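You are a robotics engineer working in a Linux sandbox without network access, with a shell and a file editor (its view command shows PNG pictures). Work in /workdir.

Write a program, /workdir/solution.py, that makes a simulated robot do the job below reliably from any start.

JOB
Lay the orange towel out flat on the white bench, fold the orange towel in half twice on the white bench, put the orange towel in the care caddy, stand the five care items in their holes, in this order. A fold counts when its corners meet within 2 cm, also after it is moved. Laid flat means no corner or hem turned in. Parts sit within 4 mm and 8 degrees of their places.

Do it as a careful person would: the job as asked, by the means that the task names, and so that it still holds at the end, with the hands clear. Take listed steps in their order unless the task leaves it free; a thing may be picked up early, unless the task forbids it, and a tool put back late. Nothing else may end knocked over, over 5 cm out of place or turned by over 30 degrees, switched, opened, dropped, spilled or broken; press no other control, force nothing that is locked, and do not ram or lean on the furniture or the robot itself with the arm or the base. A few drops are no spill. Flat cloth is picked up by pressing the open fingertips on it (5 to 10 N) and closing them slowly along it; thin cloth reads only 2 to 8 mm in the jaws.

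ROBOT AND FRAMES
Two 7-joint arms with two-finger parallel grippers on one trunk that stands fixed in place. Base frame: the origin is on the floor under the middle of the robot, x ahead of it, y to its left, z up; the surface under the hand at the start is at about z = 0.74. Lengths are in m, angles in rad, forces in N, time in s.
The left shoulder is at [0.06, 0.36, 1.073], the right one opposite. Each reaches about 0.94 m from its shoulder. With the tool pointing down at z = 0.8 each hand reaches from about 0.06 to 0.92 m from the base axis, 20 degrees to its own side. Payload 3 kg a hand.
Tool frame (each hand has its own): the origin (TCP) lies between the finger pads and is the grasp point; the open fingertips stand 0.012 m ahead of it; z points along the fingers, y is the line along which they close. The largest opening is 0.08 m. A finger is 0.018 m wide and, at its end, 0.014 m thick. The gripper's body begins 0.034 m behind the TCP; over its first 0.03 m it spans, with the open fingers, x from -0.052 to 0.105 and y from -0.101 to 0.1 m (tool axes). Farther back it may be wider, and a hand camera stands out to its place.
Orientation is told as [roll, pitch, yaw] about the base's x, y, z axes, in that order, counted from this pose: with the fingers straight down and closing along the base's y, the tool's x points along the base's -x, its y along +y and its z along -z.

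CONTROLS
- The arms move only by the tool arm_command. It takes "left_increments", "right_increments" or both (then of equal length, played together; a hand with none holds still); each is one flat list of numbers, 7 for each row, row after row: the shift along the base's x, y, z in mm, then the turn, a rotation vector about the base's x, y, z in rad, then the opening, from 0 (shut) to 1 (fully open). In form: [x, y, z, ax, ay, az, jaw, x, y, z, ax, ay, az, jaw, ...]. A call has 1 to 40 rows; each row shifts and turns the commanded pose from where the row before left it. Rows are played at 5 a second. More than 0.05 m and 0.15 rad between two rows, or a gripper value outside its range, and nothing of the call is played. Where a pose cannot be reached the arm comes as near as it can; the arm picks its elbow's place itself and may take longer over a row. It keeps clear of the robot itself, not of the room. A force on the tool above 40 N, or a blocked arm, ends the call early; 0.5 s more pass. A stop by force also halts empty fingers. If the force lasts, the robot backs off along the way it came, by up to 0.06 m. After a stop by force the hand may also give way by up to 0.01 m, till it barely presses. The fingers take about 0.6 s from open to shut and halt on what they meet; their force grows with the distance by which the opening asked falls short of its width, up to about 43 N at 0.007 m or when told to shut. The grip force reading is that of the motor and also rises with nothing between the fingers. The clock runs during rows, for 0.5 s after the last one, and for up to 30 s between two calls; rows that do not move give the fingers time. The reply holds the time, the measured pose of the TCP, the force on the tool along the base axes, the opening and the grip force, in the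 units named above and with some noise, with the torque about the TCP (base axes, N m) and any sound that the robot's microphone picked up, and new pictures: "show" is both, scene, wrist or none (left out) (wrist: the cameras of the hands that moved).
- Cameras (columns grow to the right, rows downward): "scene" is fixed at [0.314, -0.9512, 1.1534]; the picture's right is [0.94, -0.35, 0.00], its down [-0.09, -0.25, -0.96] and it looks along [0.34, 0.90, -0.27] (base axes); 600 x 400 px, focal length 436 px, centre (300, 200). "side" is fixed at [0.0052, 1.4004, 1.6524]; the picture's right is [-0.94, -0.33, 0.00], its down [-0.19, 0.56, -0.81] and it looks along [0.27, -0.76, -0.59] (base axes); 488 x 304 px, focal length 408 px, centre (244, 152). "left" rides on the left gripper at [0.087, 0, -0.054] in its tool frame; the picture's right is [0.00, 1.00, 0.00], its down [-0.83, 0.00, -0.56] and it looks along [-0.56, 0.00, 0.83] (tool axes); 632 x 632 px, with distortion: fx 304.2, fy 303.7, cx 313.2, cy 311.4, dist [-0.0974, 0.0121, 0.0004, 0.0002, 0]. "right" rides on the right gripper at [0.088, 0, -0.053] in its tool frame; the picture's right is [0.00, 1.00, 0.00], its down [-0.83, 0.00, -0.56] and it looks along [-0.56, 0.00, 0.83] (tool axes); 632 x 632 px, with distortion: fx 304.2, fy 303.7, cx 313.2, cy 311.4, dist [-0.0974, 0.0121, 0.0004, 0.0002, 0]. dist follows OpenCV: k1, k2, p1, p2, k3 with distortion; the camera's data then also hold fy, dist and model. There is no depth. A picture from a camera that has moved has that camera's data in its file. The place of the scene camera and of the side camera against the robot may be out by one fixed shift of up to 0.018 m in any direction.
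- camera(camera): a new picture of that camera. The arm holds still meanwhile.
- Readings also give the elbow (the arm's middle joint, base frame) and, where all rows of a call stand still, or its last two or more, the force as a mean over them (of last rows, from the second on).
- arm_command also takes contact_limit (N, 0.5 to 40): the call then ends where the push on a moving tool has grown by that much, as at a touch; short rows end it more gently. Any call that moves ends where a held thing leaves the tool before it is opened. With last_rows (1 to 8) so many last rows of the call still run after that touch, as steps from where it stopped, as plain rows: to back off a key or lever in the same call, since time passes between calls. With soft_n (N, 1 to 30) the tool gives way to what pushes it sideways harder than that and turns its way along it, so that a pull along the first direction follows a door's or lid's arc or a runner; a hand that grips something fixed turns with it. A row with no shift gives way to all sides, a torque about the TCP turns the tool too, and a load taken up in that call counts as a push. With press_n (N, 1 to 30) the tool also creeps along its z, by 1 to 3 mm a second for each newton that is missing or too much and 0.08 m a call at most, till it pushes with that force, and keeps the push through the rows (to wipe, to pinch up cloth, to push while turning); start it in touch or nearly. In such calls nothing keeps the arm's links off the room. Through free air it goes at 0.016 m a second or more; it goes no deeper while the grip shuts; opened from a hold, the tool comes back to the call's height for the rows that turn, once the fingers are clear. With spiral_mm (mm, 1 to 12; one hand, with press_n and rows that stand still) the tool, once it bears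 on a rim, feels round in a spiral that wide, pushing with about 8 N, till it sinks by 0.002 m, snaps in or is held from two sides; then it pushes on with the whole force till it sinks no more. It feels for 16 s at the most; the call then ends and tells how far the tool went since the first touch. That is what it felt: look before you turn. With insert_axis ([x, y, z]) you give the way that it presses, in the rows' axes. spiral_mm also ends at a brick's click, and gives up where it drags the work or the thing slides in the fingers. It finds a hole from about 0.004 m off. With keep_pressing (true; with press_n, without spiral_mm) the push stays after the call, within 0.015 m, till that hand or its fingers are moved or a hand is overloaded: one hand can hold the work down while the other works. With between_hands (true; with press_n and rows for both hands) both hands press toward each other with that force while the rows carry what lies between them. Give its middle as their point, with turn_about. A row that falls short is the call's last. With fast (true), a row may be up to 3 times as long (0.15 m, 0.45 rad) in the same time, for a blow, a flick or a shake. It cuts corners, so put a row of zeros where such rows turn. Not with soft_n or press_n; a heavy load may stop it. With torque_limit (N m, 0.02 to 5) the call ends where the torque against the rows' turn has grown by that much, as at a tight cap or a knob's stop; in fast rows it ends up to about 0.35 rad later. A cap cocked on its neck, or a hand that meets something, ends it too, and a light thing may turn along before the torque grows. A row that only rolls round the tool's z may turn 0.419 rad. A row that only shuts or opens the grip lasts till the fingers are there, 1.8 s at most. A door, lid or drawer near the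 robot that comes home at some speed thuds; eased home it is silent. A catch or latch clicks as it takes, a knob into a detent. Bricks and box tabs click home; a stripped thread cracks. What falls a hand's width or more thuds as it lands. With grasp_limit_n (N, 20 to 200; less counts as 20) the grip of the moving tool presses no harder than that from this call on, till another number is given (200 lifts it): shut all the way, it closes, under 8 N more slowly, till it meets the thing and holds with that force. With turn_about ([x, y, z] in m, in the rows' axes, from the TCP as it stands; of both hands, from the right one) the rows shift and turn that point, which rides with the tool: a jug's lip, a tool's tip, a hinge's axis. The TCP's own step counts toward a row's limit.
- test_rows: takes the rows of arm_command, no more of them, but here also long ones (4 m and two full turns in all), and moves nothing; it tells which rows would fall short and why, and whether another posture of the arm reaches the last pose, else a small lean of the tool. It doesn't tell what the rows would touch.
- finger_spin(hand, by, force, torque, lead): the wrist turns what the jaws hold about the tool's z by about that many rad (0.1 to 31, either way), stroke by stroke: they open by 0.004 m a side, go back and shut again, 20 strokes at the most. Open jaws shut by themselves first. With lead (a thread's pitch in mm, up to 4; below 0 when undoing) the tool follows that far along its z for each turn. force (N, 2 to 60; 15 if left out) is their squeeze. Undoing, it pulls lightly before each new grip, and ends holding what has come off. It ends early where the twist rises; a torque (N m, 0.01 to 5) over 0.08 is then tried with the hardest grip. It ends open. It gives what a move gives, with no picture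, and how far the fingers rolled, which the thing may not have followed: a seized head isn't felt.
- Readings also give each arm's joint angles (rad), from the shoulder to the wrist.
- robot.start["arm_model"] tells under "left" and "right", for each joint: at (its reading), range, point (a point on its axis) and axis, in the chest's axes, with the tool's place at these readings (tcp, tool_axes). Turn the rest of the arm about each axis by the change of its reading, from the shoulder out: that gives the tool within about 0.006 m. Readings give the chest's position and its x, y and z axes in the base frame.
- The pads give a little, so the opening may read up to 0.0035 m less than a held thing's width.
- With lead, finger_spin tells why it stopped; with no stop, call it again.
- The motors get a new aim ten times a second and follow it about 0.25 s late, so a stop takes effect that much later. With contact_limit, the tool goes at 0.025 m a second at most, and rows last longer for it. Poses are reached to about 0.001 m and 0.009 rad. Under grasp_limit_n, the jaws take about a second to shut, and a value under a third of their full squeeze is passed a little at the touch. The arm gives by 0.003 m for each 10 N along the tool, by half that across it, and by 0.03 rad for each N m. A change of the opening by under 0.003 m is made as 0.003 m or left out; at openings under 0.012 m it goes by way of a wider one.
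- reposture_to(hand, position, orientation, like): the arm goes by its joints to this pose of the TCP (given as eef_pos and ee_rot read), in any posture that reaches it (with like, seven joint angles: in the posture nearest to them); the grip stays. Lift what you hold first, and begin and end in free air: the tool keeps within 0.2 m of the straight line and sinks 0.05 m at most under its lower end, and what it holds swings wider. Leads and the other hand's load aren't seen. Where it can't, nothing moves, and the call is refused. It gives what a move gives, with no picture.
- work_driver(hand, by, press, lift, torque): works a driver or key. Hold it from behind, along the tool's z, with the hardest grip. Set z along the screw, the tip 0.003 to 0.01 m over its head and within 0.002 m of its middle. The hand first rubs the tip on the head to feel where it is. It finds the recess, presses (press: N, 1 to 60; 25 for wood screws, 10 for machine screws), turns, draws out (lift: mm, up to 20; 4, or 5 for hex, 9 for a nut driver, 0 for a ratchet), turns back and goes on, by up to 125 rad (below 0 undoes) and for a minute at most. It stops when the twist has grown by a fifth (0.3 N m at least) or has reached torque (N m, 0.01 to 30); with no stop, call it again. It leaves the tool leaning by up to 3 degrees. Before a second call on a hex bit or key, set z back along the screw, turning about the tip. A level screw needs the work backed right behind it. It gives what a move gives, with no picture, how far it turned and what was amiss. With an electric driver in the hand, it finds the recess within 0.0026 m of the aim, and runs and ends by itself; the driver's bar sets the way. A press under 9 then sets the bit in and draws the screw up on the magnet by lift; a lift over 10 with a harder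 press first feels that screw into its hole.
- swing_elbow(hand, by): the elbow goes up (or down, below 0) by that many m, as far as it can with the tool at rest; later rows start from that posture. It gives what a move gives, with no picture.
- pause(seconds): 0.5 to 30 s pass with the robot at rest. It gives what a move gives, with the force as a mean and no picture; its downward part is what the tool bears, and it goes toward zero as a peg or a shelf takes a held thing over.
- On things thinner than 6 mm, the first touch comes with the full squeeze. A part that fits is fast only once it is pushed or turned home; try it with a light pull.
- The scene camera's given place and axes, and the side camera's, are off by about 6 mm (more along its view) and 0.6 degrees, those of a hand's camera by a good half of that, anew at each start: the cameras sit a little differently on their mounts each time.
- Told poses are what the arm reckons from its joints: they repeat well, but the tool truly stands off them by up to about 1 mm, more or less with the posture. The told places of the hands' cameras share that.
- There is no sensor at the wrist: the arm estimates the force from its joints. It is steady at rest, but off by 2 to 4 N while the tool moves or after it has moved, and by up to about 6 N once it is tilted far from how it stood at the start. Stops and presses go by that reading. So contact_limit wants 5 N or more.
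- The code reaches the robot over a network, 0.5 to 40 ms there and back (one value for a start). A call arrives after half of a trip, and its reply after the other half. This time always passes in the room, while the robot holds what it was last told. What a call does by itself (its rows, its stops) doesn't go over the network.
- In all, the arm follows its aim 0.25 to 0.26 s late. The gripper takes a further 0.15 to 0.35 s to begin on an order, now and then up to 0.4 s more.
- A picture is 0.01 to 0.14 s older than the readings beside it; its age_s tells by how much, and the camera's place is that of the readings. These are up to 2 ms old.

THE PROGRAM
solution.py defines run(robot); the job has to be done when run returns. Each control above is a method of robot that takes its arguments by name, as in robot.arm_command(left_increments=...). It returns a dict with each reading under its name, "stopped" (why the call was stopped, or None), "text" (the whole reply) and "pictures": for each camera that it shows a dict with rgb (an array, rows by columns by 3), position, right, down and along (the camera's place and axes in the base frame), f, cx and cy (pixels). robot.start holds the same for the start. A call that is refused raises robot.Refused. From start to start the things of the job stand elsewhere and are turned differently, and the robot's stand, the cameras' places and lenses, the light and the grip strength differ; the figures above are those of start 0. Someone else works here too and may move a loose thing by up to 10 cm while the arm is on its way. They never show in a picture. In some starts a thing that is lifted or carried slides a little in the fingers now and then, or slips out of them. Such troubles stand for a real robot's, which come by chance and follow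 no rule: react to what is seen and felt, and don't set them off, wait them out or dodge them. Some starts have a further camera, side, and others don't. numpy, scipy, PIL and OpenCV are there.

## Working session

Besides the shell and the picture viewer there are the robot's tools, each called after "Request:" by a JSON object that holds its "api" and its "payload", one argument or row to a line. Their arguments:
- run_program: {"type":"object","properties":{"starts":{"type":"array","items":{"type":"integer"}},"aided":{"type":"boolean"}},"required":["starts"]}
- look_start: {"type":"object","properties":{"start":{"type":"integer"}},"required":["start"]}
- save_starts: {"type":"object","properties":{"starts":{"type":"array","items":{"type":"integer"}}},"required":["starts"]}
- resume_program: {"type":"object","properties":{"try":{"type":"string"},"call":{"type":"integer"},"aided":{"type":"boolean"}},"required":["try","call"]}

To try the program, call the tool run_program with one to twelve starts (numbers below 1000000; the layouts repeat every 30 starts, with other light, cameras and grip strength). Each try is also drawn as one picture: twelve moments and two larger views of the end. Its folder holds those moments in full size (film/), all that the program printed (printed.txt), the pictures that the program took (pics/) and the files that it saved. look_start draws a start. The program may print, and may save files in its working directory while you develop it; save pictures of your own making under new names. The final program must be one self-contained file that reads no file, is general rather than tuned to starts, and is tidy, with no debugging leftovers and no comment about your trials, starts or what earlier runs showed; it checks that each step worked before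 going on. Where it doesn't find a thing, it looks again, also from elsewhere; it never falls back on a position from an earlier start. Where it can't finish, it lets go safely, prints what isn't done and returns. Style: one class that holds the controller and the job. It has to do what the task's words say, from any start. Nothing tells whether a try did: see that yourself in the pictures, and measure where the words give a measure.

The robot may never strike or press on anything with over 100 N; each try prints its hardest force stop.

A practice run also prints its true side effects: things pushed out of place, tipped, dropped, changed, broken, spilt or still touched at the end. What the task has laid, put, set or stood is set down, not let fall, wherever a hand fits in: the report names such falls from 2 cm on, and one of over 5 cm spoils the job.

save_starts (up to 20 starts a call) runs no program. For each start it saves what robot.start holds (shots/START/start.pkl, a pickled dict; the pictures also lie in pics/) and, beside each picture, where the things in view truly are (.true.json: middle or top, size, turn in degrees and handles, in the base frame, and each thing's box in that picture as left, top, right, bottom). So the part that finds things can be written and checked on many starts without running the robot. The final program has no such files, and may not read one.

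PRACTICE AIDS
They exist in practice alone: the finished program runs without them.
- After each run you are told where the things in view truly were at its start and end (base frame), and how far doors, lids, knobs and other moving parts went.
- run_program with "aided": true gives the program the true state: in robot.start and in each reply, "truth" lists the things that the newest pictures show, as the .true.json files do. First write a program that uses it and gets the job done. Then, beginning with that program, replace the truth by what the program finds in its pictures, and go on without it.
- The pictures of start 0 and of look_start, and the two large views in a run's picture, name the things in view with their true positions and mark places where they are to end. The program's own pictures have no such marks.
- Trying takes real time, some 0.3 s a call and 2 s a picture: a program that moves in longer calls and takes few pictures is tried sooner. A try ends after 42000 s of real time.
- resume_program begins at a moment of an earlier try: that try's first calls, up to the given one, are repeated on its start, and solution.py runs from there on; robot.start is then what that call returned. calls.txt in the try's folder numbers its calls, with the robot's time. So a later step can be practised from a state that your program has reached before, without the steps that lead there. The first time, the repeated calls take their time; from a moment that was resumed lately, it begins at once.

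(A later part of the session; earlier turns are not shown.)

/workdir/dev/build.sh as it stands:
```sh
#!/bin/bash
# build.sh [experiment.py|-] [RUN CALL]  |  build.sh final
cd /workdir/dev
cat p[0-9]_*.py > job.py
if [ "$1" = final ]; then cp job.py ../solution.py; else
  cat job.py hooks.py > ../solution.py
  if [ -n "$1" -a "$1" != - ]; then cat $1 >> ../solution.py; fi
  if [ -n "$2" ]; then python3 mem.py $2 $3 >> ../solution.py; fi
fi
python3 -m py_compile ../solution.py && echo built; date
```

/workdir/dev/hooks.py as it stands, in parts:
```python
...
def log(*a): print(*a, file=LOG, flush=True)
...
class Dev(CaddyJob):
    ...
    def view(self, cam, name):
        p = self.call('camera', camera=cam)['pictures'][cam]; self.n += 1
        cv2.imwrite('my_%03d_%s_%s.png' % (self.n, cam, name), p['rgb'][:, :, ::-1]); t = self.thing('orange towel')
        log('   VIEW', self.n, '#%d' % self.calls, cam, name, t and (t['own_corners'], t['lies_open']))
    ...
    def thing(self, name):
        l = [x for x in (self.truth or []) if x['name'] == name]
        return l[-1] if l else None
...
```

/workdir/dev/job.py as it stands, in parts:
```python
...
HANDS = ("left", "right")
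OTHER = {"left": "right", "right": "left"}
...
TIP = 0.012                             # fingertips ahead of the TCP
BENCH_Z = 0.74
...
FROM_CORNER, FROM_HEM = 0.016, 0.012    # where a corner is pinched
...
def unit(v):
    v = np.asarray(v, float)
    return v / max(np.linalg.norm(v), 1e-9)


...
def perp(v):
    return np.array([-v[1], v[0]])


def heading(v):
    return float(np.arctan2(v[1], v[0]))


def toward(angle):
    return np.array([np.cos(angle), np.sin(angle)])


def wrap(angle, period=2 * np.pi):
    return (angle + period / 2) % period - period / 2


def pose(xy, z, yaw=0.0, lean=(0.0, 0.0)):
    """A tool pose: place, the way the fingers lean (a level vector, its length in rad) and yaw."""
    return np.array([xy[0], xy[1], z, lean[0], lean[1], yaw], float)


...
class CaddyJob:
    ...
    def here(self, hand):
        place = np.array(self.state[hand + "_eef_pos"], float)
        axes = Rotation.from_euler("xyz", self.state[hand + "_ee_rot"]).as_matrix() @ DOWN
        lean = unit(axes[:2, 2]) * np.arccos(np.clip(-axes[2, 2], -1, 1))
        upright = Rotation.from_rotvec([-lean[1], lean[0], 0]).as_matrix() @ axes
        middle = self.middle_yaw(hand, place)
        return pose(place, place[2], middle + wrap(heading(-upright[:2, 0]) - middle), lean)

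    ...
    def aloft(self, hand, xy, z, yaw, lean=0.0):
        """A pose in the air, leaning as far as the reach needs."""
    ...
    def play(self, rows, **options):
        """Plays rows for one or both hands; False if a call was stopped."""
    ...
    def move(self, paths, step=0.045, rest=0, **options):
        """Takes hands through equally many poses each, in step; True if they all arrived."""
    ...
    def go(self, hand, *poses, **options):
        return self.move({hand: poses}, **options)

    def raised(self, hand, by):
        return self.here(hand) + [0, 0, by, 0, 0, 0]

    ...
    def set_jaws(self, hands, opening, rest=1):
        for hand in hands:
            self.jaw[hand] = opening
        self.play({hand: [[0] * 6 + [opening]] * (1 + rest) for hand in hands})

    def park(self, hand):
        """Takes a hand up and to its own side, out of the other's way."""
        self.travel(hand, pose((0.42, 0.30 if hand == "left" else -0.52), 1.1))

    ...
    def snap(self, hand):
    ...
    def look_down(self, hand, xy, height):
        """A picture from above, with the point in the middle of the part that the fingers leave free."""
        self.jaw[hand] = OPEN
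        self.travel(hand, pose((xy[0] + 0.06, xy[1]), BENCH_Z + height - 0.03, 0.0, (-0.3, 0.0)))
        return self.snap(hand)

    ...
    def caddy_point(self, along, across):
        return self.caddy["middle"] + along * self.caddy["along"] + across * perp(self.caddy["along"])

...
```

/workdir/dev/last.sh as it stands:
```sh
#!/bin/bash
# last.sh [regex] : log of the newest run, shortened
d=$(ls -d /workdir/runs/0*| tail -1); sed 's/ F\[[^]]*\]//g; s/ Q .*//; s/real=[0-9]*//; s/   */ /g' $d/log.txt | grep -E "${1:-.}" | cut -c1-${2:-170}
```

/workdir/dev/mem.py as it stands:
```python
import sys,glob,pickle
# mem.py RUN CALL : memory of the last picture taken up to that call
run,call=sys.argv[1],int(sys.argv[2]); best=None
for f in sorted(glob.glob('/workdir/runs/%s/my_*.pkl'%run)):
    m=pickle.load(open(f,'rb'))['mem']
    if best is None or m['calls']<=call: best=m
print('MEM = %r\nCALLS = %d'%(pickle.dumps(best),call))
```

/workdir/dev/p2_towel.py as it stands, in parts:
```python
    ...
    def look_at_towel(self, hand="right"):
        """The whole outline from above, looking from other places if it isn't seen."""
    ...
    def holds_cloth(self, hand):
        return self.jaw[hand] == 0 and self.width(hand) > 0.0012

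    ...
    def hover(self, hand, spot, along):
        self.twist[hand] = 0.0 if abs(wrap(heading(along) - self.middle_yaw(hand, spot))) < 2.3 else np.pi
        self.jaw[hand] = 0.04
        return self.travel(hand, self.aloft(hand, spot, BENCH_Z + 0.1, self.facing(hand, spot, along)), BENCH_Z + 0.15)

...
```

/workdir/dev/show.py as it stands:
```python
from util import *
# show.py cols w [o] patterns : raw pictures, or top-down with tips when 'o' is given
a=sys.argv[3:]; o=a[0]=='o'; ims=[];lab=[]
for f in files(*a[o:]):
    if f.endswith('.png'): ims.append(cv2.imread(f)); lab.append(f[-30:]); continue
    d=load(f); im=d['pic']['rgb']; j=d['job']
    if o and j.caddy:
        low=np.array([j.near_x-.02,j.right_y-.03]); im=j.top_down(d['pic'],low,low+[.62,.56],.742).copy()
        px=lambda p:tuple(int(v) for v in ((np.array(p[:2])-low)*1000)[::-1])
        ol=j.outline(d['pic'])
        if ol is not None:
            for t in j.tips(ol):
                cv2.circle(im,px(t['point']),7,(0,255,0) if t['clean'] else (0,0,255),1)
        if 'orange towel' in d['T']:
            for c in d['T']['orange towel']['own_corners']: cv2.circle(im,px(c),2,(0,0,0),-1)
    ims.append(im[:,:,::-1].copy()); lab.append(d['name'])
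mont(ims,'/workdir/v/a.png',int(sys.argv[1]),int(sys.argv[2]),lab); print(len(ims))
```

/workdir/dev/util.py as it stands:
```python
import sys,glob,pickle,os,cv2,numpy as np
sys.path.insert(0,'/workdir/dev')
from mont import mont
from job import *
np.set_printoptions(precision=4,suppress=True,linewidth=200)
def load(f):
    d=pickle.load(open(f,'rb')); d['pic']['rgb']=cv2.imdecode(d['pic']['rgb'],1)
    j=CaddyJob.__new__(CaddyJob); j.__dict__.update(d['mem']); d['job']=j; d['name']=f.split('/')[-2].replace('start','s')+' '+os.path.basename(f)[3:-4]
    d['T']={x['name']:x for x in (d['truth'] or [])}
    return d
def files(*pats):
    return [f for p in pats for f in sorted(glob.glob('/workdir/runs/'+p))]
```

```bash
cd /workdir/dev; cat > e12.py <<'E'
def cn(job, cam='scene', name='x'):
    job.view(cam, name)
    return np.array(job.thing('orange towel')['own_corners'])[:, :2]
def pinch_all(job, grips, opening=0.034, press=5, thick=0.002):
    hands = list(grips)
    for h in hands: job.jaw[h] = opening
    job.move({h: [pose(s - opening / 2 * i, BENCH_Z + z, job.here(h)[5]) for z in (0.055, TIP + 0.009 + thick)] for h, (s, i) in grips.items()}, step=0.02)
    gaps = np.linspace(opening, 0.008, 4)[1:]
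    job.play({h: [[0] * 6 + [opening]] * 4 + [[*(1000 * (opening - 0.004) / 6 * i), 0, 0, 0, 0, g] for g in gaps] for h, (s, i) in grips.items()}, press_n=press)
    job.set_jaws(hands, 0.0)
    job.move({h: [job.raised(h, 0.012)] for h in hands}, step=0.01, rest=1)
def carry(job, at, goal, pts):
    job.move({h: [job.aloft(h, at[h][:2] + s * (goal[h] - at[h][:2]), BENCH_Z + TIP + z, at[h][5]) for s, z in pts] for h in at}, step=0.02)
def release(job, hands, way, z):
    job.move({h: [pose(job.here(h), BENCH_Z + TIP + z, job.here(h)[5])] for h in hands}, step=0.02)
    job.set_jaws(hands, 0.022)
    job.move({h: [job.aloft(h, job.here(h)[:2] + 0.04 * way, BENCH_Z + TIP + zz, job.here(h)[5]) for zz in (z, 0.08)] for h in hands}, step=0.012)
FL = 0.02
def fold1(job):
    outline = job.look_at_towel()
    tips = [t for t in job.tips(outline) if t['angle'] < 125]
    tips.sort(key=lambda t: t['point'][0])
    src = dict(zip(('right', 'left'), sorted(tips[:2], key=lambda t: t['point'][1])))
    dst = dict(zip(('right', 'left'), sorted(tips[2:], key=lambda t: t['point'][1])))
    way = unit(sum(dst[h]['point'] - src[h]['point'] for h in HANDS))
    grips = {}
    for h in HANDS[::-1]:
        along = unit(src[OTHER[h]]['point'] - src[h]['point'])
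        grips[h] = (src[h]['point'] + FROM_CORNER * along + FL * way, way)
        job.hover(h, grips[h][0], along)
    pinch_all(job, grips)
    cn(job, 'right', 'held')
    at = {h: job.here(h) for h in HANDS}
    goal = {h: dst[h]['point'] - FL * way + FROM_CORNER * unit(dst[OTHER[h]]['point'] - dst[h]['point']) for h in HANDS}
    carry(job, at, goal, [(0.15, 0.06), (0.5, 0.11), (0.8, 0.07), (0.88, 0.045)])
    job.snap('left'); job.snap('right')
    carry(job, at, goal, [(1, 0.012)])
    release(job, HANDS, way, 0.007)
    job.park('left'); job.look_at_towel()
def fold2(job):
    outline = job.look_at_towel()
    (cx, cy), sides, ang = cv2.minAreaRect((outline * 1000).astype(np.float32))
    ang = np.radians(ang) + (0 if sides[0] > sides[1] else np.pi / 2)
    way = toward(ang); way *= np.sign(way[1]); mid = np.array([cx, cy]) / 1000; half = max(sides) / 2000
    log('strip', mid, sides, way)
    spot = mid - (half - FL - 0.003) * way
    job.hover('right', spot, -perp(way)); job.snap('right')
    pinch_all(job, {'right': (spot, way)}, thick=0.004)
    cn(job, 'right', 'held2')
    job.go('right', job.here('right') + np.r_[-0.045 * way, 0.01, 0, 0, 0], step=0.015)
    c = cn(job, 'scene', 'dragged')
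    at = {'right': job.here('right')}
    left = c[np.argsort(c[:, 1])[2:]].mean(0)
    goal = {'right': left - FL * way - 0.07 * -perp(way)}
    carry(job, at, goal, [(0.15, 0.07), (0.5, 0.15)]); cn(job, 'scene', 'mid2')
    carry(job, at, goal, [(0.8, 0.09), (0.86, 0.06)]); job.snap('right')
    carry(job, at, goal, [(1, 0.016)]); cn(job, 'right', 'end2')
    release(job, ['right'], way, 0.011); cn(job, 'right', 'up2')
    job.look_at_towel()
def experiment(job):
    fold1(job); fold2(job)
E
./build.sh e12.py 015_start13 73
```

```text
built
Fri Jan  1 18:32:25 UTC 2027
```

Request:
{"api": "resume_program", "payload": {
  "try": "015_start13",
  "call": 73,
  "aided": true
}}

```text
start 13: the program ran to its end; ended at 236 s after 42 calls; force stops 0; side effects: none; picture: runs/020_start13/film.png
truly, at the start (base frame, m): orange towel middle [0.525, -0.383, 0.76], its own corners [[0.595, -0.49, 0.743], [0.531, -0.451, 0.741], [0.456, -0.201, 0.741], [0.512, -0.395, 0.741]], 28% lying open; white bench top [0.64, -0.021, 0.74], turned 90.0 degrees; care caddy top [0.415, -0.046, 0.744], turned 90.0 degrees; green solution bottle middle [0.492, 0.149, 0.794], turned -90.0 degrees; mini whitener bottle middle [0.285, 0.151, 0.788], turned 26.0 degrees; round dauber brush middle [0.552, 0.149, 0.79], turned -90.0 degrees; suede eraser middle [0.428, 0.149, 0.779], turned -90.0 degrees; cedar block middle [0.366, 0.149, 0.775], turned -90.0 degrees; stock board middle [0.43, 0.149, 0.744], turned -90.0 degrees; care caddy middle [0.445, -0.046, 0.758], turned -90.0 degrees; folded grey shorts middle [0.436, 0.379, 0.764], turned -89.0 degrees; blue work shorts middle [0.862, 0.333, 0.768], its own corners (two of the hem, then the upper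 outer ends) [[0.907, 0.286, 0.741], [0.894, 0.394, 0.741], [0.912, 0.384, 0.764], [0.95, 0.332, 0.743]], the middle of its top edge [0.869, 0.423, 0.776], 24% lying open; folded black shorts middle [0.428, 0.376, 0.748], turned -91.0 degrees
truly, at the end (base frame, m): orange towel middle [0.52, -0.398, 0.743], its own corners [[0.582, -0.203, 0.743], [0.59, -0.202, 0.741], [0.601, -0.592, 0.753], [0.579, -0.591, 0.745]], 51% lying open; white bench top [0.64, -0.021, 0.74], turned 90.0 degrees; care caddy top [0.415, -0.04, 0.744], turned 90.0 degrees; green solution bottle middle [0.492, 0.149, 0.794], turned -90.0 degrees; mini whitener bottle middle [0.285, 0.151, 0.788], turned 26.0 degrees; round dauber brush middle [0.552, 0.149, 0.79], turned -90.0 degrees; suede eraser middle [0.428, 0.149, 0.779], turned -90.0 degrees; cedar block middle [0.366, 0.149, 0.775], turned -90.0 degrees; folded grey shorts middle [0.436, 0.379, 0.764], turned -89.0 degrees; folded black shorts middle [0.428, 0.376, 0.748], turned -91.0 degrees; stock board middle [0.43, 0.149, 0.744], turned -90.0 degrees
```

```bash
cd /workdir/dev; ./last.sh "VIEW|PIC|press|TEXT|strip|Error|g[1-4][0-9]" 130; d=$(ls -d ../runs/0*| tail -1); python3 show.py 5 330 "$(basename $d)/my_00[3-57-9]*" "$(basename $d)/my_01*"
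```

```text
 PIC 1 #75 right fold1 ([[0.303, -0.198, 0.75], [0.589, -0.198, 0.741], [0.588, -0.592, 0.754], [0.306, -0.576, 0.754]], 0.98)
 #79 t=187.4 l[ 0.316 -0.21 0.757 0.001 -0.004 -1.576] w0.0090 g0 r[ 0.315 -0.558 0.755 -0.002 -0.002 1.571] w0.0072 g0 {'press_n'
 #80 t=188.7 l[ 0.316 -0.21 0.758 0.001 -0.004 -1.576] w0.0018 g34 r[ 0.315 -0.558 0.755 -0.002 -0.002 1.571] w0.0018 g34 
 #81 t=189.8 l[ 0.316 -0.21 0.769 0.001 -0.004 -1.576] w0.0018 g35 r[ 0.315 -0.558 0.768 -0.002 -0.002 1.571] w0.0018 g34 
 VIEW 2 #82 right held ([[0.316, -0.196, 0.767], [0.589, -0.198, 0.741], [0.588, -0.592, 0.754], [0.315, -0.576, 0.769]], 0.97)
 #83 t=193.6 l[ 0.537 -0.212 0.797 0.001 -0.004 -1.576] w0.0018 g34 r[ 0.536 -0.574 0.797 0. -0.002 1.571] w0.0018 g34 
 PIC 3 #84 left fold1 ([[0.537, -0.199, 0.794], [0.589, -0.199, 0.741], [0.595, -0.591, 0.755], [0.536, -0.591, 0.798]], 0.55)
 PIC 4 #85 right fold1 ([[0.537, -0.199, 0.794], [0.589, -0.199, 0.741], [0.595, -0.591, 0.755], [0.536, -0.591, 0.798]], 0.55)
 #86 t=194.8 l[ 0.568 -0.212 0.764 0.002 0.005 -1.578] w0.0018 g34 r[ 0.566 -0.575 0.764 0. -0.002 1.571] w0.0018 g34 
 #87 t=195.5 l[ 0.569 -0.213 0.759 -0.004 -0.003 -1.578] w0.0018 g34 r[ 0.566 -0.575 0.759 -0.002 -0.002 1.571] w0.0018 g34 
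 PIC 5 #92 right fold1 ([[0.582, -0.2, 0.743], [0.59, -0.199, 0.741], [0.601, -0.593, 0.753], [0.579, -0.594, 0.746]], 0.52)
 PIC 6 #94 right fold2 ([[0.582, -0.2, 0.743], [0.59, -0.199, 0.741], [0.601, -0.593, 0.753], [0.579, -0.594, 0.746]], 0.52)
strip [ 0.518 -0.394] (154.1793212890625, 406.3972473144531) [-0.03 1. ]
 PIC 7 #96 right fold2 ([[0.582, -0.2, 0.743], [0.59, -0.199, 0.741], [0.601, -0.593, 0.753], [0.579, -0.594, 0.746]], 0.52)
 #98 t=213.6 r[ 0.524 -0.576 0.755 0.004 -0.002 0.031] w0.0078 g0 {'press_n': 5}
 VIEW 8 #101 right held2 ([[0.582, -0.203, 0.743], [0.59, -0.202, 0.741], [0.601, -0.592, 0.753], [0.579, -0.591, 0.745]], 0.51)
 VIEW 9 #103 scene dragged ([[0.582, -0.203, 0.743], [0.59, -0.202, 0.741], [0.601, -0.592, 0.753], [0.579, -0.591, 0.745]], 0.51)
 VIEW 10 #105 scene mid2 ([[0.582, -0.203, 0.743], [0.59, -0.202, 0.741], [0.601, -0.592, 0.753], [0.579, -0.591, 0.745]], 0.51)
 PIC 11 #107 right fold2 ([[0.582, -0.203, 0.743], [0.59, -0.202, 0.741], [0.601, -0.592, 0.753], [0.579, -0.591, 0.745]], 0.51)
 VIEW 12 #109 right end2 ([[0.582, -0.203, 0.743], [0.59, -0.202, 0.741], [0.601, -0.592, 0.753], [0.579, -0.591, 0.745]], 0.51)
 VIEW 13 #113 right up2 ([[0.582, -0.203, 0.743], [0.59, -0.202, 0.741], [0.601, -0.592, 0.753], [0.579, -0.591, 0.745]], 0.51)
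 PIC 14 #115 right fold2 ([[0.582, -0.203, 0.743], [0.59, -0.202, 0.741], [0.601, -0.592, 0.753], [0.579, -0.591, 0.745]], 0.51)
11
```

View /workdir/v/a.png

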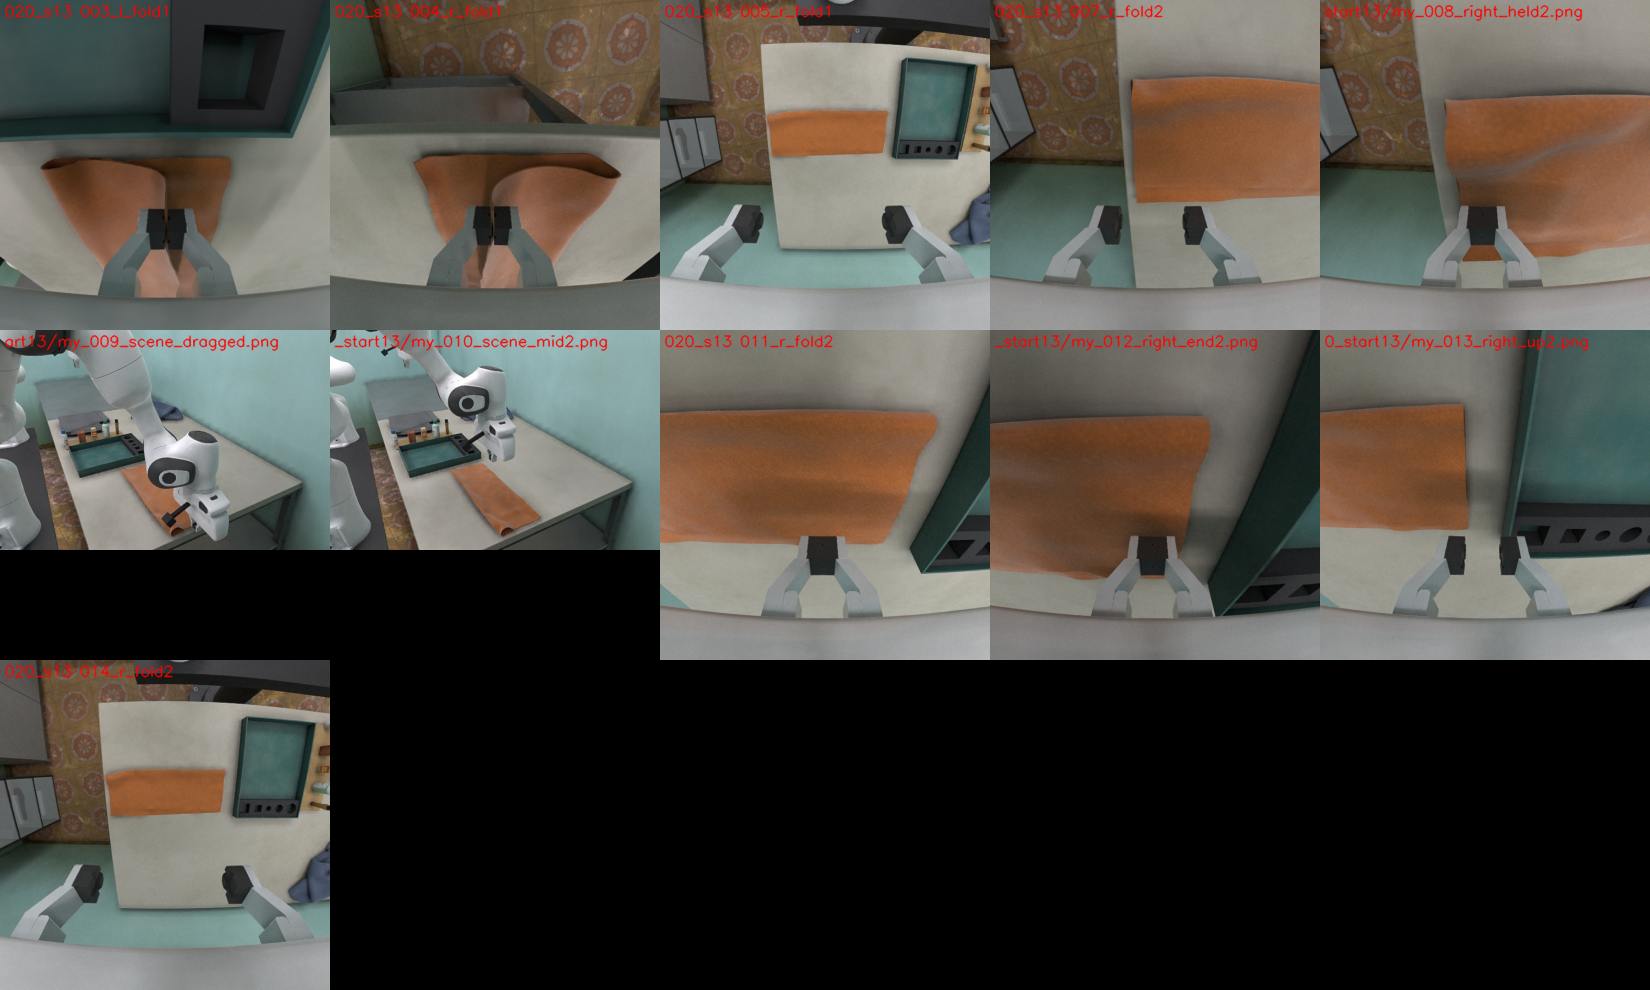

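```bash
cd /workdir/dev; python3 - <<'E'
s=open('e12.py').read()
a=s.index('def pinch_all'); b=s.index('def carry')
s=s[:a]+'''def pinch_all(job, grips, opening=0.034, press=6, thick=0.002):
    hands = list(grips); tilt = thick / 0.03
    for h in hands: job.jaw[h] = opening
    job.move({h: [pose(s - opening / 2 * i, BENCH_Z + z, job.here(h)[5], tilt * i) for z in (0.055, TIP + 0.009 + thick)] for h, (s, i) in grips.items()}, step=0.02)
    gaps = np.linspace(opening, 0.008, 4)[1:]
    job.play({h: [[0] * 6 + [opening]] * 4 + [[*(1000 * (opening - 0.004) / 6 * i), 0, 0, 0, 0, g] for g in gaps] for h, (s, i) in grips.items()}, press_n=press)
    job.set_jaws(hands, 0.0)
    job.move({h: [pose(job.here(h), job.here(h)[2] + 0.012, job.here(h)[5])] for h in hands}, step=0.01, rest=1)
    assert all(job.holds_cloth(h) for h in hands)
'''+s[b:]
s=s.replace("-0.045 * way, 0.01","-0.09 * way, 0.01")
s=s.replace("    fold1(job); fold2(job)","    fold2(job)")
open('e12.py','w').write(s)
E
./build.sh e12.py 020_start13 92
```

```text
built
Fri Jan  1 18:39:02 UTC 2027
```

Request:
{"api": "resume_program", "payload": {
  "try": "020_start13",
  "call": 92,
  "aided": true
}}

```text
start 13: the program ran to its end; ended at 233 s after 23 calls; force stops 0; side effects: none; picture: runs/021_start13/film.png
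truly, at the start (base frame, m): orange towel middle [0.525, -0.383, 0.76], its own corners [[0.595, -0.49, 0.743], [0.531, -0.451, 0.741], [0.456, -0.201, 0.741], [0.512, -0.395, 0.741]], 28% lying open; white bench top [0.64, -0.021, 0.74], turned 90.0 degrees; care caddy top [0.415, -0.046, 0.744], turned 90.0 degrees; green solution bottle middle [0.492, 0.149, 0.794], turned -90.0 degrees; mini whitener bottle middle [0.285, 0.151, 0.788], turned 26.0 degrees; round dauber brush middle [0.552, 0.149, 0.79], turned -90.0 degrees; suede eraser middle [0.428, 0.149, 0.779], turned -90.0 degrees; cedar block middle [0.366, 0.149, 0.775], turned -90.0 degrees; stock board middle [0.43, 0.149, 0.744], turned -90.0 degrees; care caddy middle [0.445, -0.046, 0.758], turned -90.0 degrees; folded grey shorts middle [0.436, 0.379, 0.764], turned -89.0 degrees; blue work shorts middle [0.862, 0.333, 0.768], its own corners (two of the hem, then the upper outer ends) [[0.907, 0.286, 0.741], [0.894, 0.394, 0.741], [0.912, 0.384, 0.764], [0.95, 0.332, 0.743]], the middle of its top edge [0.869, 0.423, 0.776], 24% lying open; folded black shorts middle [0.428, 0.376, 0.748], turned -91.0 degrees
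truly, at the end (base frame, m): orange towel middle [0.512, -0.377, 0.746], its own corners [[0.58, -0.28, 0.743], [0.588, -0.279, 0.741], [0.585, -0.294, 0.744], [0.566, -0.289, 0.746]], 27% lying open; white bench top [0.64, -0.021, 0.74], turned 90.0 degrees; care caddy top [0.415, -0.046, 0.744], turned 90.0 degrees; green solution bottle middle [0.492, 0.149, 0.794], turned -90.0 degrees; mini whitener bottle middle [0.285, 0.151, 0.788], turned 26.0 degrees; round dauber brush middle [0.552, 0.149, 0.79], turned -90.0 degrees; suede eraser middle [0.428, 0.149, 0.779], turned -90.0 degrees; cedar block middle [0.366, 0.149, 0.775], turned -90.0 degrees; folded grey shorts middle [0.436, 0.379, 0.764], turned -89.0 degrees; folded black shorts middle [0.428, 0.376, 0.748], turned -91.0 degrees; stock board middle [0.43, 0.149, 0.744], turned -90.0 degrees
```

```bash
cd /workdir/dev; ./last.sh "VIEW|PIC|press|TEXT|strip|Error|g[1-4][0-9]" 130; d=$(ls -d ../runs/0*| tail -1); python3 show.py 4 330 "$(basename $d)/my_00[2-9]*" "$(basename $d)/my_01*"
```

```text
 PIC 1 #94 right fold2 ([[0.582, -0.2, 0.743], [0.59, -0.199, 0.741], [0.601, -0.593, 0.753], [0.579, -0.594, 0.746]], 0.52)
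strip [ 0.518 -0.394] (154.15493774414062, 406.88671875) [-0.031 1. ]
 PIC 2 #96 right fold2 ([[0.582, -0.2, 0.743], [0.59, -0.199, 0.741], [0.601, -0.593, 0.753], [0.579, -0.594, 0.746]], 0.52)
 #98 t=213.6 r[ 0.525 -0.575 0.755 0.002 0.136 0.033] w0.0093 g5 {'press_n': 6}
 #99 t=214.7 r[ 0.526 -0.576 0.758 0. 0.14 0.035] w0.0054 g24 
 #100 t=216.3 r[ 0.524 -0.574 0.765 0. -0.005 0.035] w0.0024 g34 
 VIEW 3 #101 right held2 ([[0.582, -0.2, 0.743], [0.59, -0.199, 0.741], [0.595, -0.592, 0.754], [0.572, -0.59, 0.747]], 0.51)
 #102 t=218.3 r[ 0.527 -0.665 0.775 -0.002 -0.004 0.03 ] w0.0024 g34 
 VIEW 4 #103 scene dragged ([[0.579, -0.285, 0.743], [0.587, -0.284, 0.741], [0.603, -0.679, 0.741], [0.576, -0.678, 0.753]], 0.51
 #104 t=221.2 r[ 0.52 -0.486 0.902 -0.002 -0.004 0.03 ] w0.0024 g34 
 VIEW 5 #105 scene mid2 ([[0.579, -0.285, 0.743], [0.587, -0.284, 0.741], [0.595, -0.503, 0.877], [0.57, -0.501, 0.883]], 0.32)
 #106 t=223.6 r[ 0.515 -0.357 0.812 0.005 0.005 0.028] w0.0024 g34 
 PIC 6 #107 right fold2 ([[0.579, -0.285, 0.743], [0.587, -0.284, 0.741], [0.571, -0.33, 0.766], [0.564, -0.336, 0.79]], 0.3)
 #108 t=224.9 r[ 0.514 -0.307 0.768 0.002 -0.002 0.038] w0.0024 g34 
 VIEW 7 #109 right end2 ([[0.58, -0.28, 0.743], [0.588, -0.279, 0.741], [0.583, -0.295, 0.743], [0.56, -0.29, 0.749]], 0.27)
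 #110 t=225.7 r[ 0.515 -0.307 0.765 0.002 -0.002 0.036] w0.0024 g34 
 VIEW 8 #113 right up2 ([[0.58, -0.28, 0.743], [0.588, -0.279, 0.741], [0.585, -0.294, 0.744], [0.566, -0.289, 0.746]], 0.27)
 PIC 9 #115 right fold2 ([[0.58, -0.28, 0.743], [0.588, -0.279, 0.741], [0.585, -0.294, 0.744], [0.566, -0.289, 0.746]], 0.27)
8
```

View /workdir/v/a.png

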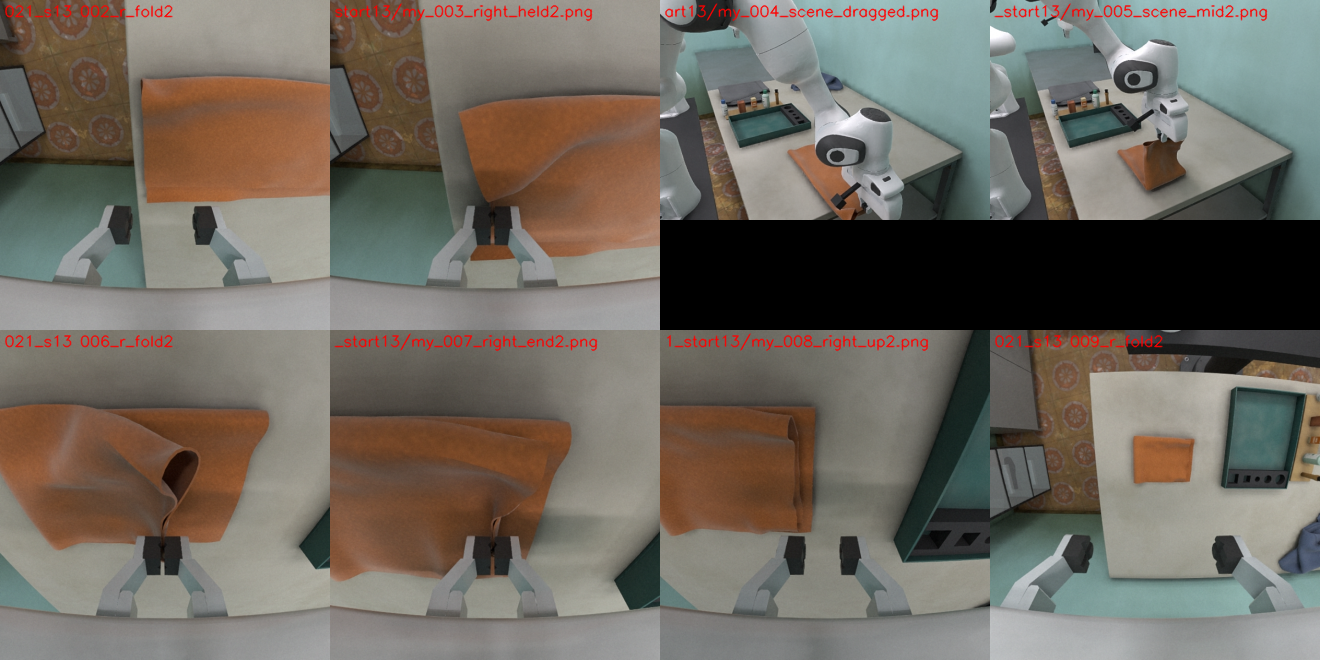

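```bash
cd /workdir/dev; python3 - <<'E'
s=open('e12.py').read()
s=s.replace("def experiment(job):\n    fold2(job)",'''def transfer(job):
    outline = job.look_at_towel()
    (cx, cy), sides, ang = cv2.minAreaRect((outline * 1000).astype(np.float32))
    ang = np.radians(ang) + (0 if sides[0] > sides[1] else np.pi / 2)
    way = toward(ang); way *= np.sign(way[1]); mid = np.array([cx, cy]) / 1000; half = max(sides) / 2000
    log('packet', mid, sides, way)
    spot = mid + (half - 0.03) * way
    job.hover('right', spot, -perp(way))
    pinch_all(job, {'right': (spot, -way)}, thick=0.007, opening=0.05)
    cn(job, 'right', 'held3')
    yaw = job.here('right')[5]
    job.go('right', pose(spot - 0.03 * way, 0.86, yaw), pose(spot - 0.1 * way, 0.93, yaw), pose(spot - 0.12 * way, 1.0, yaw), step=0.02)
    cn(job, 'scene', 'hang')
    a = job.caddy['along']; yaw2 = yaw + wrap(heading(a) - heading(way))
    p0 = job.caddy_point(-0.145, 0); p1 = job.caddy_point(-0.145 + 0.2 - 0.022, 0)
    job.go('right', pose(p0 + 0.01 * a, 1.0, yaw2), step=0.02, rest=5)
    cn(job, 'scene', 'over')
    R = 0.178
    job.go('right', *[pose(p0 + R * np.sin(t) * a, 0.758 + R * np.cos(t), yaw2) for t in (0.15, 0.5, 0.8)], step=0.015); cn(job, 'scene', 'arc')
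    job.go('right', *[pose(p0 + R * np.sin(t) * a, 0.758 + R * np.cos(t), yaw2) for t in (1.1, 1.3, 1.5)], step=0.015); cn(job, 'right', 'down')
    job.set_jaws(['right'], 0.024); cn(job, 'right', 'open')
    job.go('right', job.here('right') + np.r_[0.025 * a, 0, 0, 0, 0], job.here('right') + np.r_[0.025 * a, 0.1, 0, 0, 0], step=0.012); cn(job, 'right', 'up')
    job.look_down('right', job.caddy['middle'], 0.35)
def experiment(job):
    fold2(job); transfer(job)''')
s=s.replace("; cn(job, 'scene', 'mid2')","").replace("; job.snap('right')\n    carry(job, at, goal, [(1, 0.016)]); cn(job, 'right', 'end2')","\n    carry(job, at, goal, [(1, 0.016)])").replace("; cn(job, 'right', 'up2')\n    job.look_at_towel()","").replace("    cn(job, 'right', 'held2')\n","").replace("; job.snap('right')\n    pinch_all(job, {'right': (spot, way)}","\n    pinch_all(job, {'right': (spot, way)}")
open('e12.py','w').write(s)
E
./build.sh e12.py 020_start13 92
```

```text
built
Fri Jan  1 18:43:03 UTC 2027
```

Request:
{"api": "resume_program", "payload": {
  "try": "020_start13",
  "call": 92,
  "aided": true
}}

```text
start 13: the program ran to its end; ended at 260 s after 39 calls; force stops 0; side effects: none; picture: runs/022_start13/film.png
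truly, at the start (base frame, m): orange towel middle [0.525, -0.383, 0.76], its own corners [[0.595, -0.49, 0.743], [0.531, -0.451, 0.741], [0.456, -0.201, 0.741], [0.512, -0.395, 0.741]], 28% lying open; white bench top [0.64, -0.021, 0.74], turned 90.0 degrees; care caddy top [0.415, -0.046, 0.744], turned 90.0 degrees; green solution bottle middle [0.492, 0.149, 0.794], turned -90.0 degrees; mini whitener bottle middle [0.285, 0.151, 0.788], turned 26.0 degrees; round dauber brush middle [0.552, 0.149, 0.79], turned -90.0 degrees; suede eraser middle [0.428, 0.149, 0.779], turned -90.0 degrees; cedar block middle [0.366, 0.149, 0.775], turned -90.0 degrees; stock board middle [0.43, 0.149, 0.744], turned -90.0 degrees; care caddy middle [0.445, -0.046, 0.758], turned -90.0 degrees; folded grey shorts middle [0.436, 0.379, 0.764], turned -89.0 degrees; blue work shorts middle [0.862, 0.333, 0.768], its own corners (two of the hem, then the upper outer ends) [[0.907, 0.286, 0.741], [0.894, 0.394, 0.741], [0.912, 0.384, 0.764], [0.95, 0.332, 0.743]], the middle of its top edge [0.869, 0.423, 0.776], 24% lying open; folded black shorts middle [0.428, 0.376, 0.748], turned -91.0 degrees
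truly, at the end (base frame, m): orange towel middle [0.339, -0.034, 0.765], its own corners [[0.361, -0.134, 0.75], [0.313, -0.089, 0.761], [0.267, -0.109, 0.756], [0.292, -0.069, 0.796]], 19% lying open; white bench top [0.64, -0.021, 0.74], turned 90.0 degrees; care caddy top [0.415, -0.046, 0.744], turned 90.0 degrees; green solution bottle middle [0.492, 0.149, 0.794], turned -90.0 degrees; mini whitener bottle middle [0.285, 0.151, 0.788], turned 26.0 degrees; round dauber brush middle [0.552, 0.149, 0.79], turned -90.0 degrees; suede eraser middle [0.428, 0.149, 0.779], turned -90.0 degrees; cedar block middle [0.366, 0.149, 0.775], turned -90.0 degrees; folded grey shorts middle [0.436, 0.379, 0.764], turned -89.0 degrees; folded black shorts middle [0.428, 0.376, 0.748], turned -91.0 degrees; care caddy middle [0.445, -0.046, 0.758], turned -90.0 degrees; stock board middle [0.43, 0.149, 0.744], turned -90.0 degrees
```

```bash
cd /workdir/dev; ./last.sh "VIEW|PIC|press|TEXT|packet|Error|g[1-4][0-9]" 130 | tail -24; d=$(ls -d ../runs/0*| tail -1); python3 show.py 4 330 "$(basename $d)/my_00[4-9]*" "$(basename $d)/my_01*"
```

```text
 PIC 3 #109 right transfer ([[0.58, -0.282, 0.743], [0.588, -0.281, 0.741], [0.585, -0.295, 0.743], [0.565, -0.291, 0.745]], 0.27)
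packet [ 0.511 -0.375] (201.7738037109375, 160.8256072998047) [0.016 1. ]
 #112 t=240.0 r[ 0.512 -0.305 0.76 -0.001 -0.233 -0.014] w0.0081 g0 {'press_n': 6}
 #113 t=241.3 r[ 0.513 -0.305 0.763 0.002 -0.234 -0.015] w0.0036 g26 
 #114 t=242.4 r[ 0.512 -0.305 0.772 -0. -0.005 -0.012] w0.0033 g25 
 VIEW 4 #115 right held3 ([[0.572, -0.286, 0.751], [0.583, -0.284, 0.741], [0.581, -0.289, 0.743], [0.561, -0.291, 0.754]], 0.27)
 #116 t=245.8 r[ 0.51 -0.424 1. -0.002 0.002 -0.019] w0.0033 g24 
 VIEW 5 #117 scene hang ([[0.567, -0.396, 0.974], [0.55, -0.417, 0.794], [0.585, -0.416, 0.981], [0.562, -0.417, 0.983]], 0.09)
 #118 t=251.7 r[ 0.309 -0.046 1. 0.001 -0.007 4.721] w0.0033 g24 
 VIEW 6 #119 scene over ([[0.318, -0.113, 0.975], [0.324, -0.093, 0.795], [0.307, -0.121, 0.985], [0.307, -0.1, 0.985]], 0.1)
 #120 t=253.2 r[ 0.311 -0.045 0.995 0.003 -0.004 4.236] w0.0033 g25 
 TEXT ["right hand out of reach, approached as far as the arm can: row 4 (row 4: the arm would meet the robot's body; short by 0.0
 #121 t=254.0 r[ 0.311 -0.045 0.995 0.003 -0.004 4.237] w0.0033 g24 
 TEXT ["right hand out of reach, approached as far as the arm can: row 1 (row 1: the arm would meet the robot's body; short by 0.0
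 VIEW 7 #122 scene arc ([[0.292, -0.111, 0.97], [0.296, -0.089, 0.789], [0.282, -0.114, 0.98], [0.288, -0.094, 0.98]], 0.09)
 #123 t=254.7 r[ 0.311 -0.045 0.995 0.003 -0.004 4.237] w0.0033 g24 
 TEXT ["right hand out of reach, approached as far as the arm can: row 1 (row 1: the arm would meet the robot's body; short by 0.0
 #124 t=255.4 r[ 0.311 -0.045 0.995 0.003 -0.004 4.237] w0.0033 g24 
 TEXT ["right hand out of reach, approached as far as the arm can: row 1 (row 1: the arm would meet the robot's body; short by 0.0
 VIEW 8 #125 right down ([[0.289, -0.109, 0.97], [0.3, -0.091, 0.789], [0.281, -0.114, 0.98], [0.287, -0.094, 0.979]], 0.09)
 VIEW 9 #127 right open ([[0.36, -0.134, 0.75], [0.313, -0.089, 0.761], [0.267, -0.109, 0.755], [0.292, -0.069, 0.796]], 0.19)
 VIEW 10 #129 right up ([[0.361, -0.134, 0.75], [0.313, -0.089, 0.761], [0.267, -0.109, 0.756], [0.292, -0.069, 0.796]], 0.19)
 TEXT ['right hand out of reach, approached as far as the arm can: row 2 (row 2: joint 2, 7 at its end (1 is at the shoulder); sho
 PIC 11 #131 right transfer ([[0.361, -0.134, 0.75], [0.313, -0.089, 0.761], [0.267, -0.109, 0.756], [0.292, -0.069, 0.796]], 0.19
8
```

View /workdir/v/a.png

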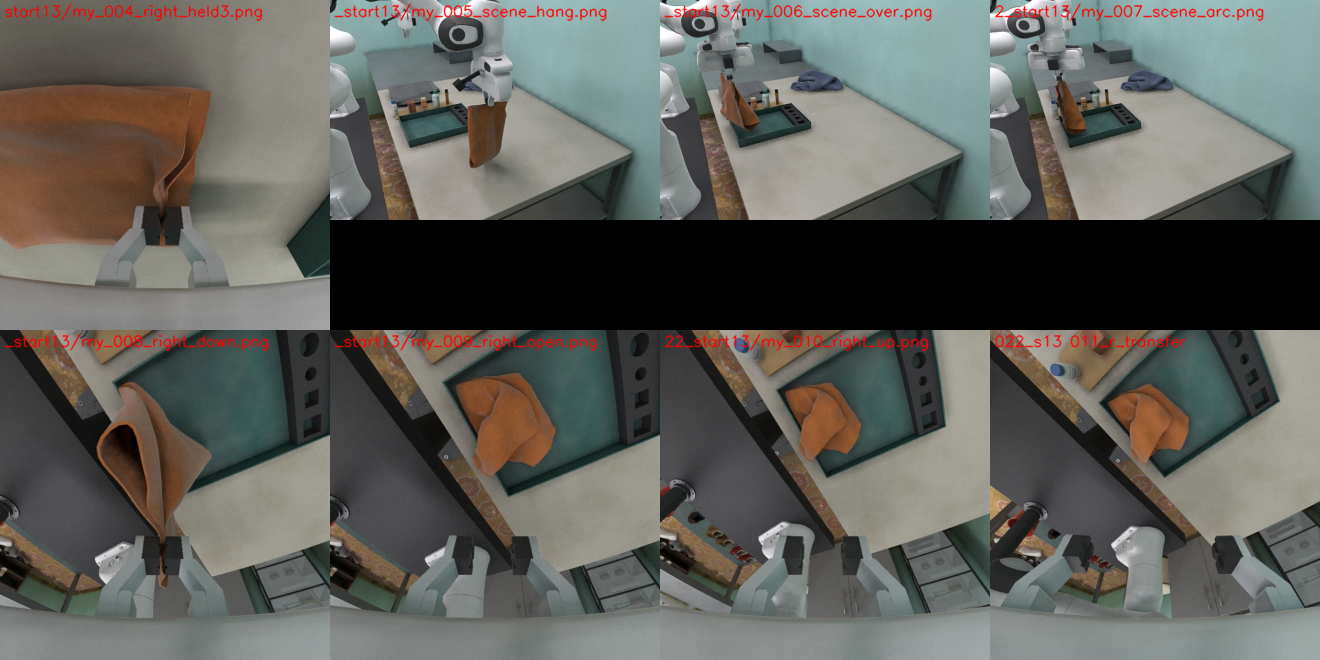

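```bash
cd /workdir/dev; python3 - <<'E'
s=open('e12.py').read()
s=s.replace("def carry(",'''def scoop(job, grips, flap, thick, press=6):
    hands = list(grips); opening = flap; tilt = (thick + 0.002) / (opening + 0.007)
    for h in hands: job.jaw[h] = opening
    job.move({h: [pose(s + (opening / 2 - 0.012) * i, BENCH_Z + z, job.here(h)[5], tilt * i) for z in (0.055, TIP + 0.009 + thick)] for h, (s, i) in grips.items()}, step=0.02)
    gaps = np.linspace(opening, 0.008, 4)[1:]
    job.play({h: [[0] * 6 + [opening]] * 4 + [[*(5 * i), 0, 0, 0, 0, opening]] * 4 + [[0] * 6 + [opening]] + [[0] * 6 + [g] for g in gaps] for h, (s, i) in grips.items()}, press_n=press)
    job.set_jaws(hands, 0.0)
    job.move({h: [pose(job.here(h), job.here(h)[2] + 0.012, job.here(h)[5])] for h in hands}, step=0.01, rest=1)
    assert all(job.holds_cloth(h) for h in hands)
def carry(''')
s=s.replace("pinch_all(job, {'right': (spot, -way)}, thick=0.007, opening=0.05)","scoop(job, {'right': (mid + half * way, -way)}, 0.036, 0.008)")
s=s.replace("a = job.caddy['along'];","a = -job.caddy['along'];").replace("p0 = job.caddy_point(-0.145, 0); p1 = job.caddy_point(-0.145 + 0.2 - 0.022, 0)","p0 = job.caddy_point(0.075, 0)")
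open('e12.py','w').write(s)
E
./build.sh e12.py 020_start13 92
```

```text
built
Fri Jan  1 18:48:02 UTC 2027
```

Request:
{"api": "resume_program", "payload": {
  "try": "020_start13",
  "call": 92,
  "aided": true
}}

```text
start 13: the program ran to its end; ended at 271 s after 37 calls; force stops 0; side effects: none; picture: runs/023_start13/film.png
truly, at the start (base frame, m): orange towel middle [0.525, -0.383, 0.76], its own corners [[0.595, -0.49, 0.743], [0.531, -0.451, 0.741], [0.456, -0.201, 0.741], [0.512, -0.395, 0.741]], 28% lying open; white bench top [0.64, -0.021, 0.74], turned 90.0 degrees; care caddy top [0.415, -0.046, 0.744], turned 90.0 degrees; green solution bottle middle [0.492, 0.149, 0.794], turned -90.0 degrees; mini whitener bottle middle [0.285, 0.151, 0.788], turned 26.0 degrees; round dauber brush middle [0.552, 0.149, 0.79], turned -90.0 degrees; suede eraser middle [0.428, 0.149, 0.779], turned -90.0 degrees; cedar block middle [0.366, 0.149, 0.775], turned -90.0 degrees; stock board middle [0.43, 0.149, 0.744], turned -90.0 degrees; care caddy middle [0.445, -0.046, 0.758], turned -90.0 degrees; folded grey shorts middle [0.436, 0.379, 0.764], turned -89.0 degrees; blue work shorts middle [0.862, 0.333, 0.768], its own corners (two of the hem, then the upper outer ends) [[0.907, 0.286, 0.741], [0.894, 0.394, 0.741], [0.912, 0.384, 0.764], [0.95, 0.332, 0.743]], the middle of its top edge [0.869, 0.423, 0.776], 24% lying open; folded black shorts middle [0.428, 0.376, 0.748], turned -91.0 degrees
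truly, at the end (base frame, m): orange towel middle [0.43, -0.056, 0.756], its own corners [[0.328, 0.012, 0.745], [0.466, -0.023, 0.745], [0.335, 0.028, 0.747], [0.328, 0.005, 0.747]], 26% lying open; white bench top [0.64, -0.021, 0.74], turned 90.0 degrees; care caddy top [0.414, -0.046, 0.744], turned 90.0 degrees; green solution bottle middle [0.492, 0.149, 0.794], turned -90.0 degrees; mini whitener bottle middle [0.285, 0.151, 0.788], turned 26.0 degrees; round dauber brush middle [0.552, 0.149, 0.79], turned -90.0 degrees; suede eraser middle [0.428, 0.149, 0.779], turned -90.0 degrees; cedar block middle [0.366, 0.149, 0.775], turned -90.0 degrees; care caddy middle [0.444, -0.046, 0.758], turned -90.0 degrees; folded grey shorts middle [0.436, 0.379, 0.764], turned -89.0 degrees; folded black shorts middle [0.428, 0.376, 0.748], turned -91.0 degrees; stock board middle [0.43, 0.149, 0.744], turned -90.0 degrees
```

```bash
cd /workdir/dev; ./last.sh "VIEW|PIC|press|TEXT|packet|Error|g[1-4][0-9]" 130 | tail -17; d=$(ls -d ../runs/0*| tail -1); python3 show.py 4 330 "$(basename $d)/my_00[4-9]*" "$(basename $d)/my_01*"
```

```text
 PIC 3 #109 right transfer ([[0.583, -0.279, 0.743], [0.59, -0.278, 0.741], [0.591, -0.296, 0.743], [0.57, -0.291, 0.745]], 0.27)
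packet [ 0.516 -0.375] (202.70750427246094, 160.92137145996094) [0.056 0.998]
 #112 t=245.4 r[ 0.52 -0.303 0.758 -0.009 -0.236 -0.056] w0.0096 g6 {'press_n': 6}
 #113 t=247.1 r[ 0.522 -0.304 0.761 -0.008 -0.239 -0.062] w0.0033 g34 
 #114 t=248.3 r[ 0.52 -0.304 0.768 -0.009 0.004 -0.052] w0.0033 g34 
 VIEW 4 #115 right held3 ([[0.577, -0.287, 0.756], [0.587, -0.282, 0.741], [0.586, -0.288, 0.749], [0.568, -0.295, 0.759]], 0.26)
 #116 t=251.7 r[ 0.512 -0.424 1. 0. 0.004 -0.052] w0.0033 g34 
 VIEW 5 #117 scene hang ([[0.572, -0.418, 0.983], [0.559, -0.421, 0.795], [0.583, -0.414, 0.991], [0.564, -0.422, 0.991]], 0.1)
 #118 t=257.0 r[ 0.509 -0.046 1. 0.004 0.004 1.573] w0.0033 g34 
 VIEW 6 #119 scene over ([[0.501, 0.013, 0.983], [0.493, -0.001, 0.778], [0.495, 0.024, 0.984], [0.508, 0.005, 0.989]], 0.09)
 #120 t=260.4 r[ 0.391 -0.046 0.883 -0.005 0.002 1.578] w0.0033 g35 
 VIEW 7 #121 scene arc ([[0.385, 0.013, 0.865], [0.463, -0.024, 0.745], [0.376, 0.023, 0.857], [0.388, 0.005, 0.871]], 0.19)
 #122 t=262.9 r[ 0.342 -0.045 0.77 0.002 -0.005 1.576] w0.0033 g34 
 VIEW 8 #123 right down ([[0.329, 0.011, 0.751], [0.466, -0.023, 0.745], [0.336, 0.026, 0.749], [0.332, 0.002, 0.757]], 0.25)
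 VIEW 9 #125 right open ([[0.328, 0.011, 0.745], [0.466, -0.023, 0.745], [0.336, 0.027, 0.748], [0.329, 0.005, 0.75]], 0.26)
 VIEW 10 #127 right up ([[0.328, 0.012, 0.745], [0.466, -0.023, 0.745], [0.335, 0.028, 0.747], [0.328, 0.005, 0.747]], 0.26)
 PIC 11 #129 right transfer ([[0.328, 0.012, 0.745], [0.466, -0.023, 0.745], [0.335, 0.028, 0.747], [0.328, 0.005, 0.747]], 0.26)
8
```

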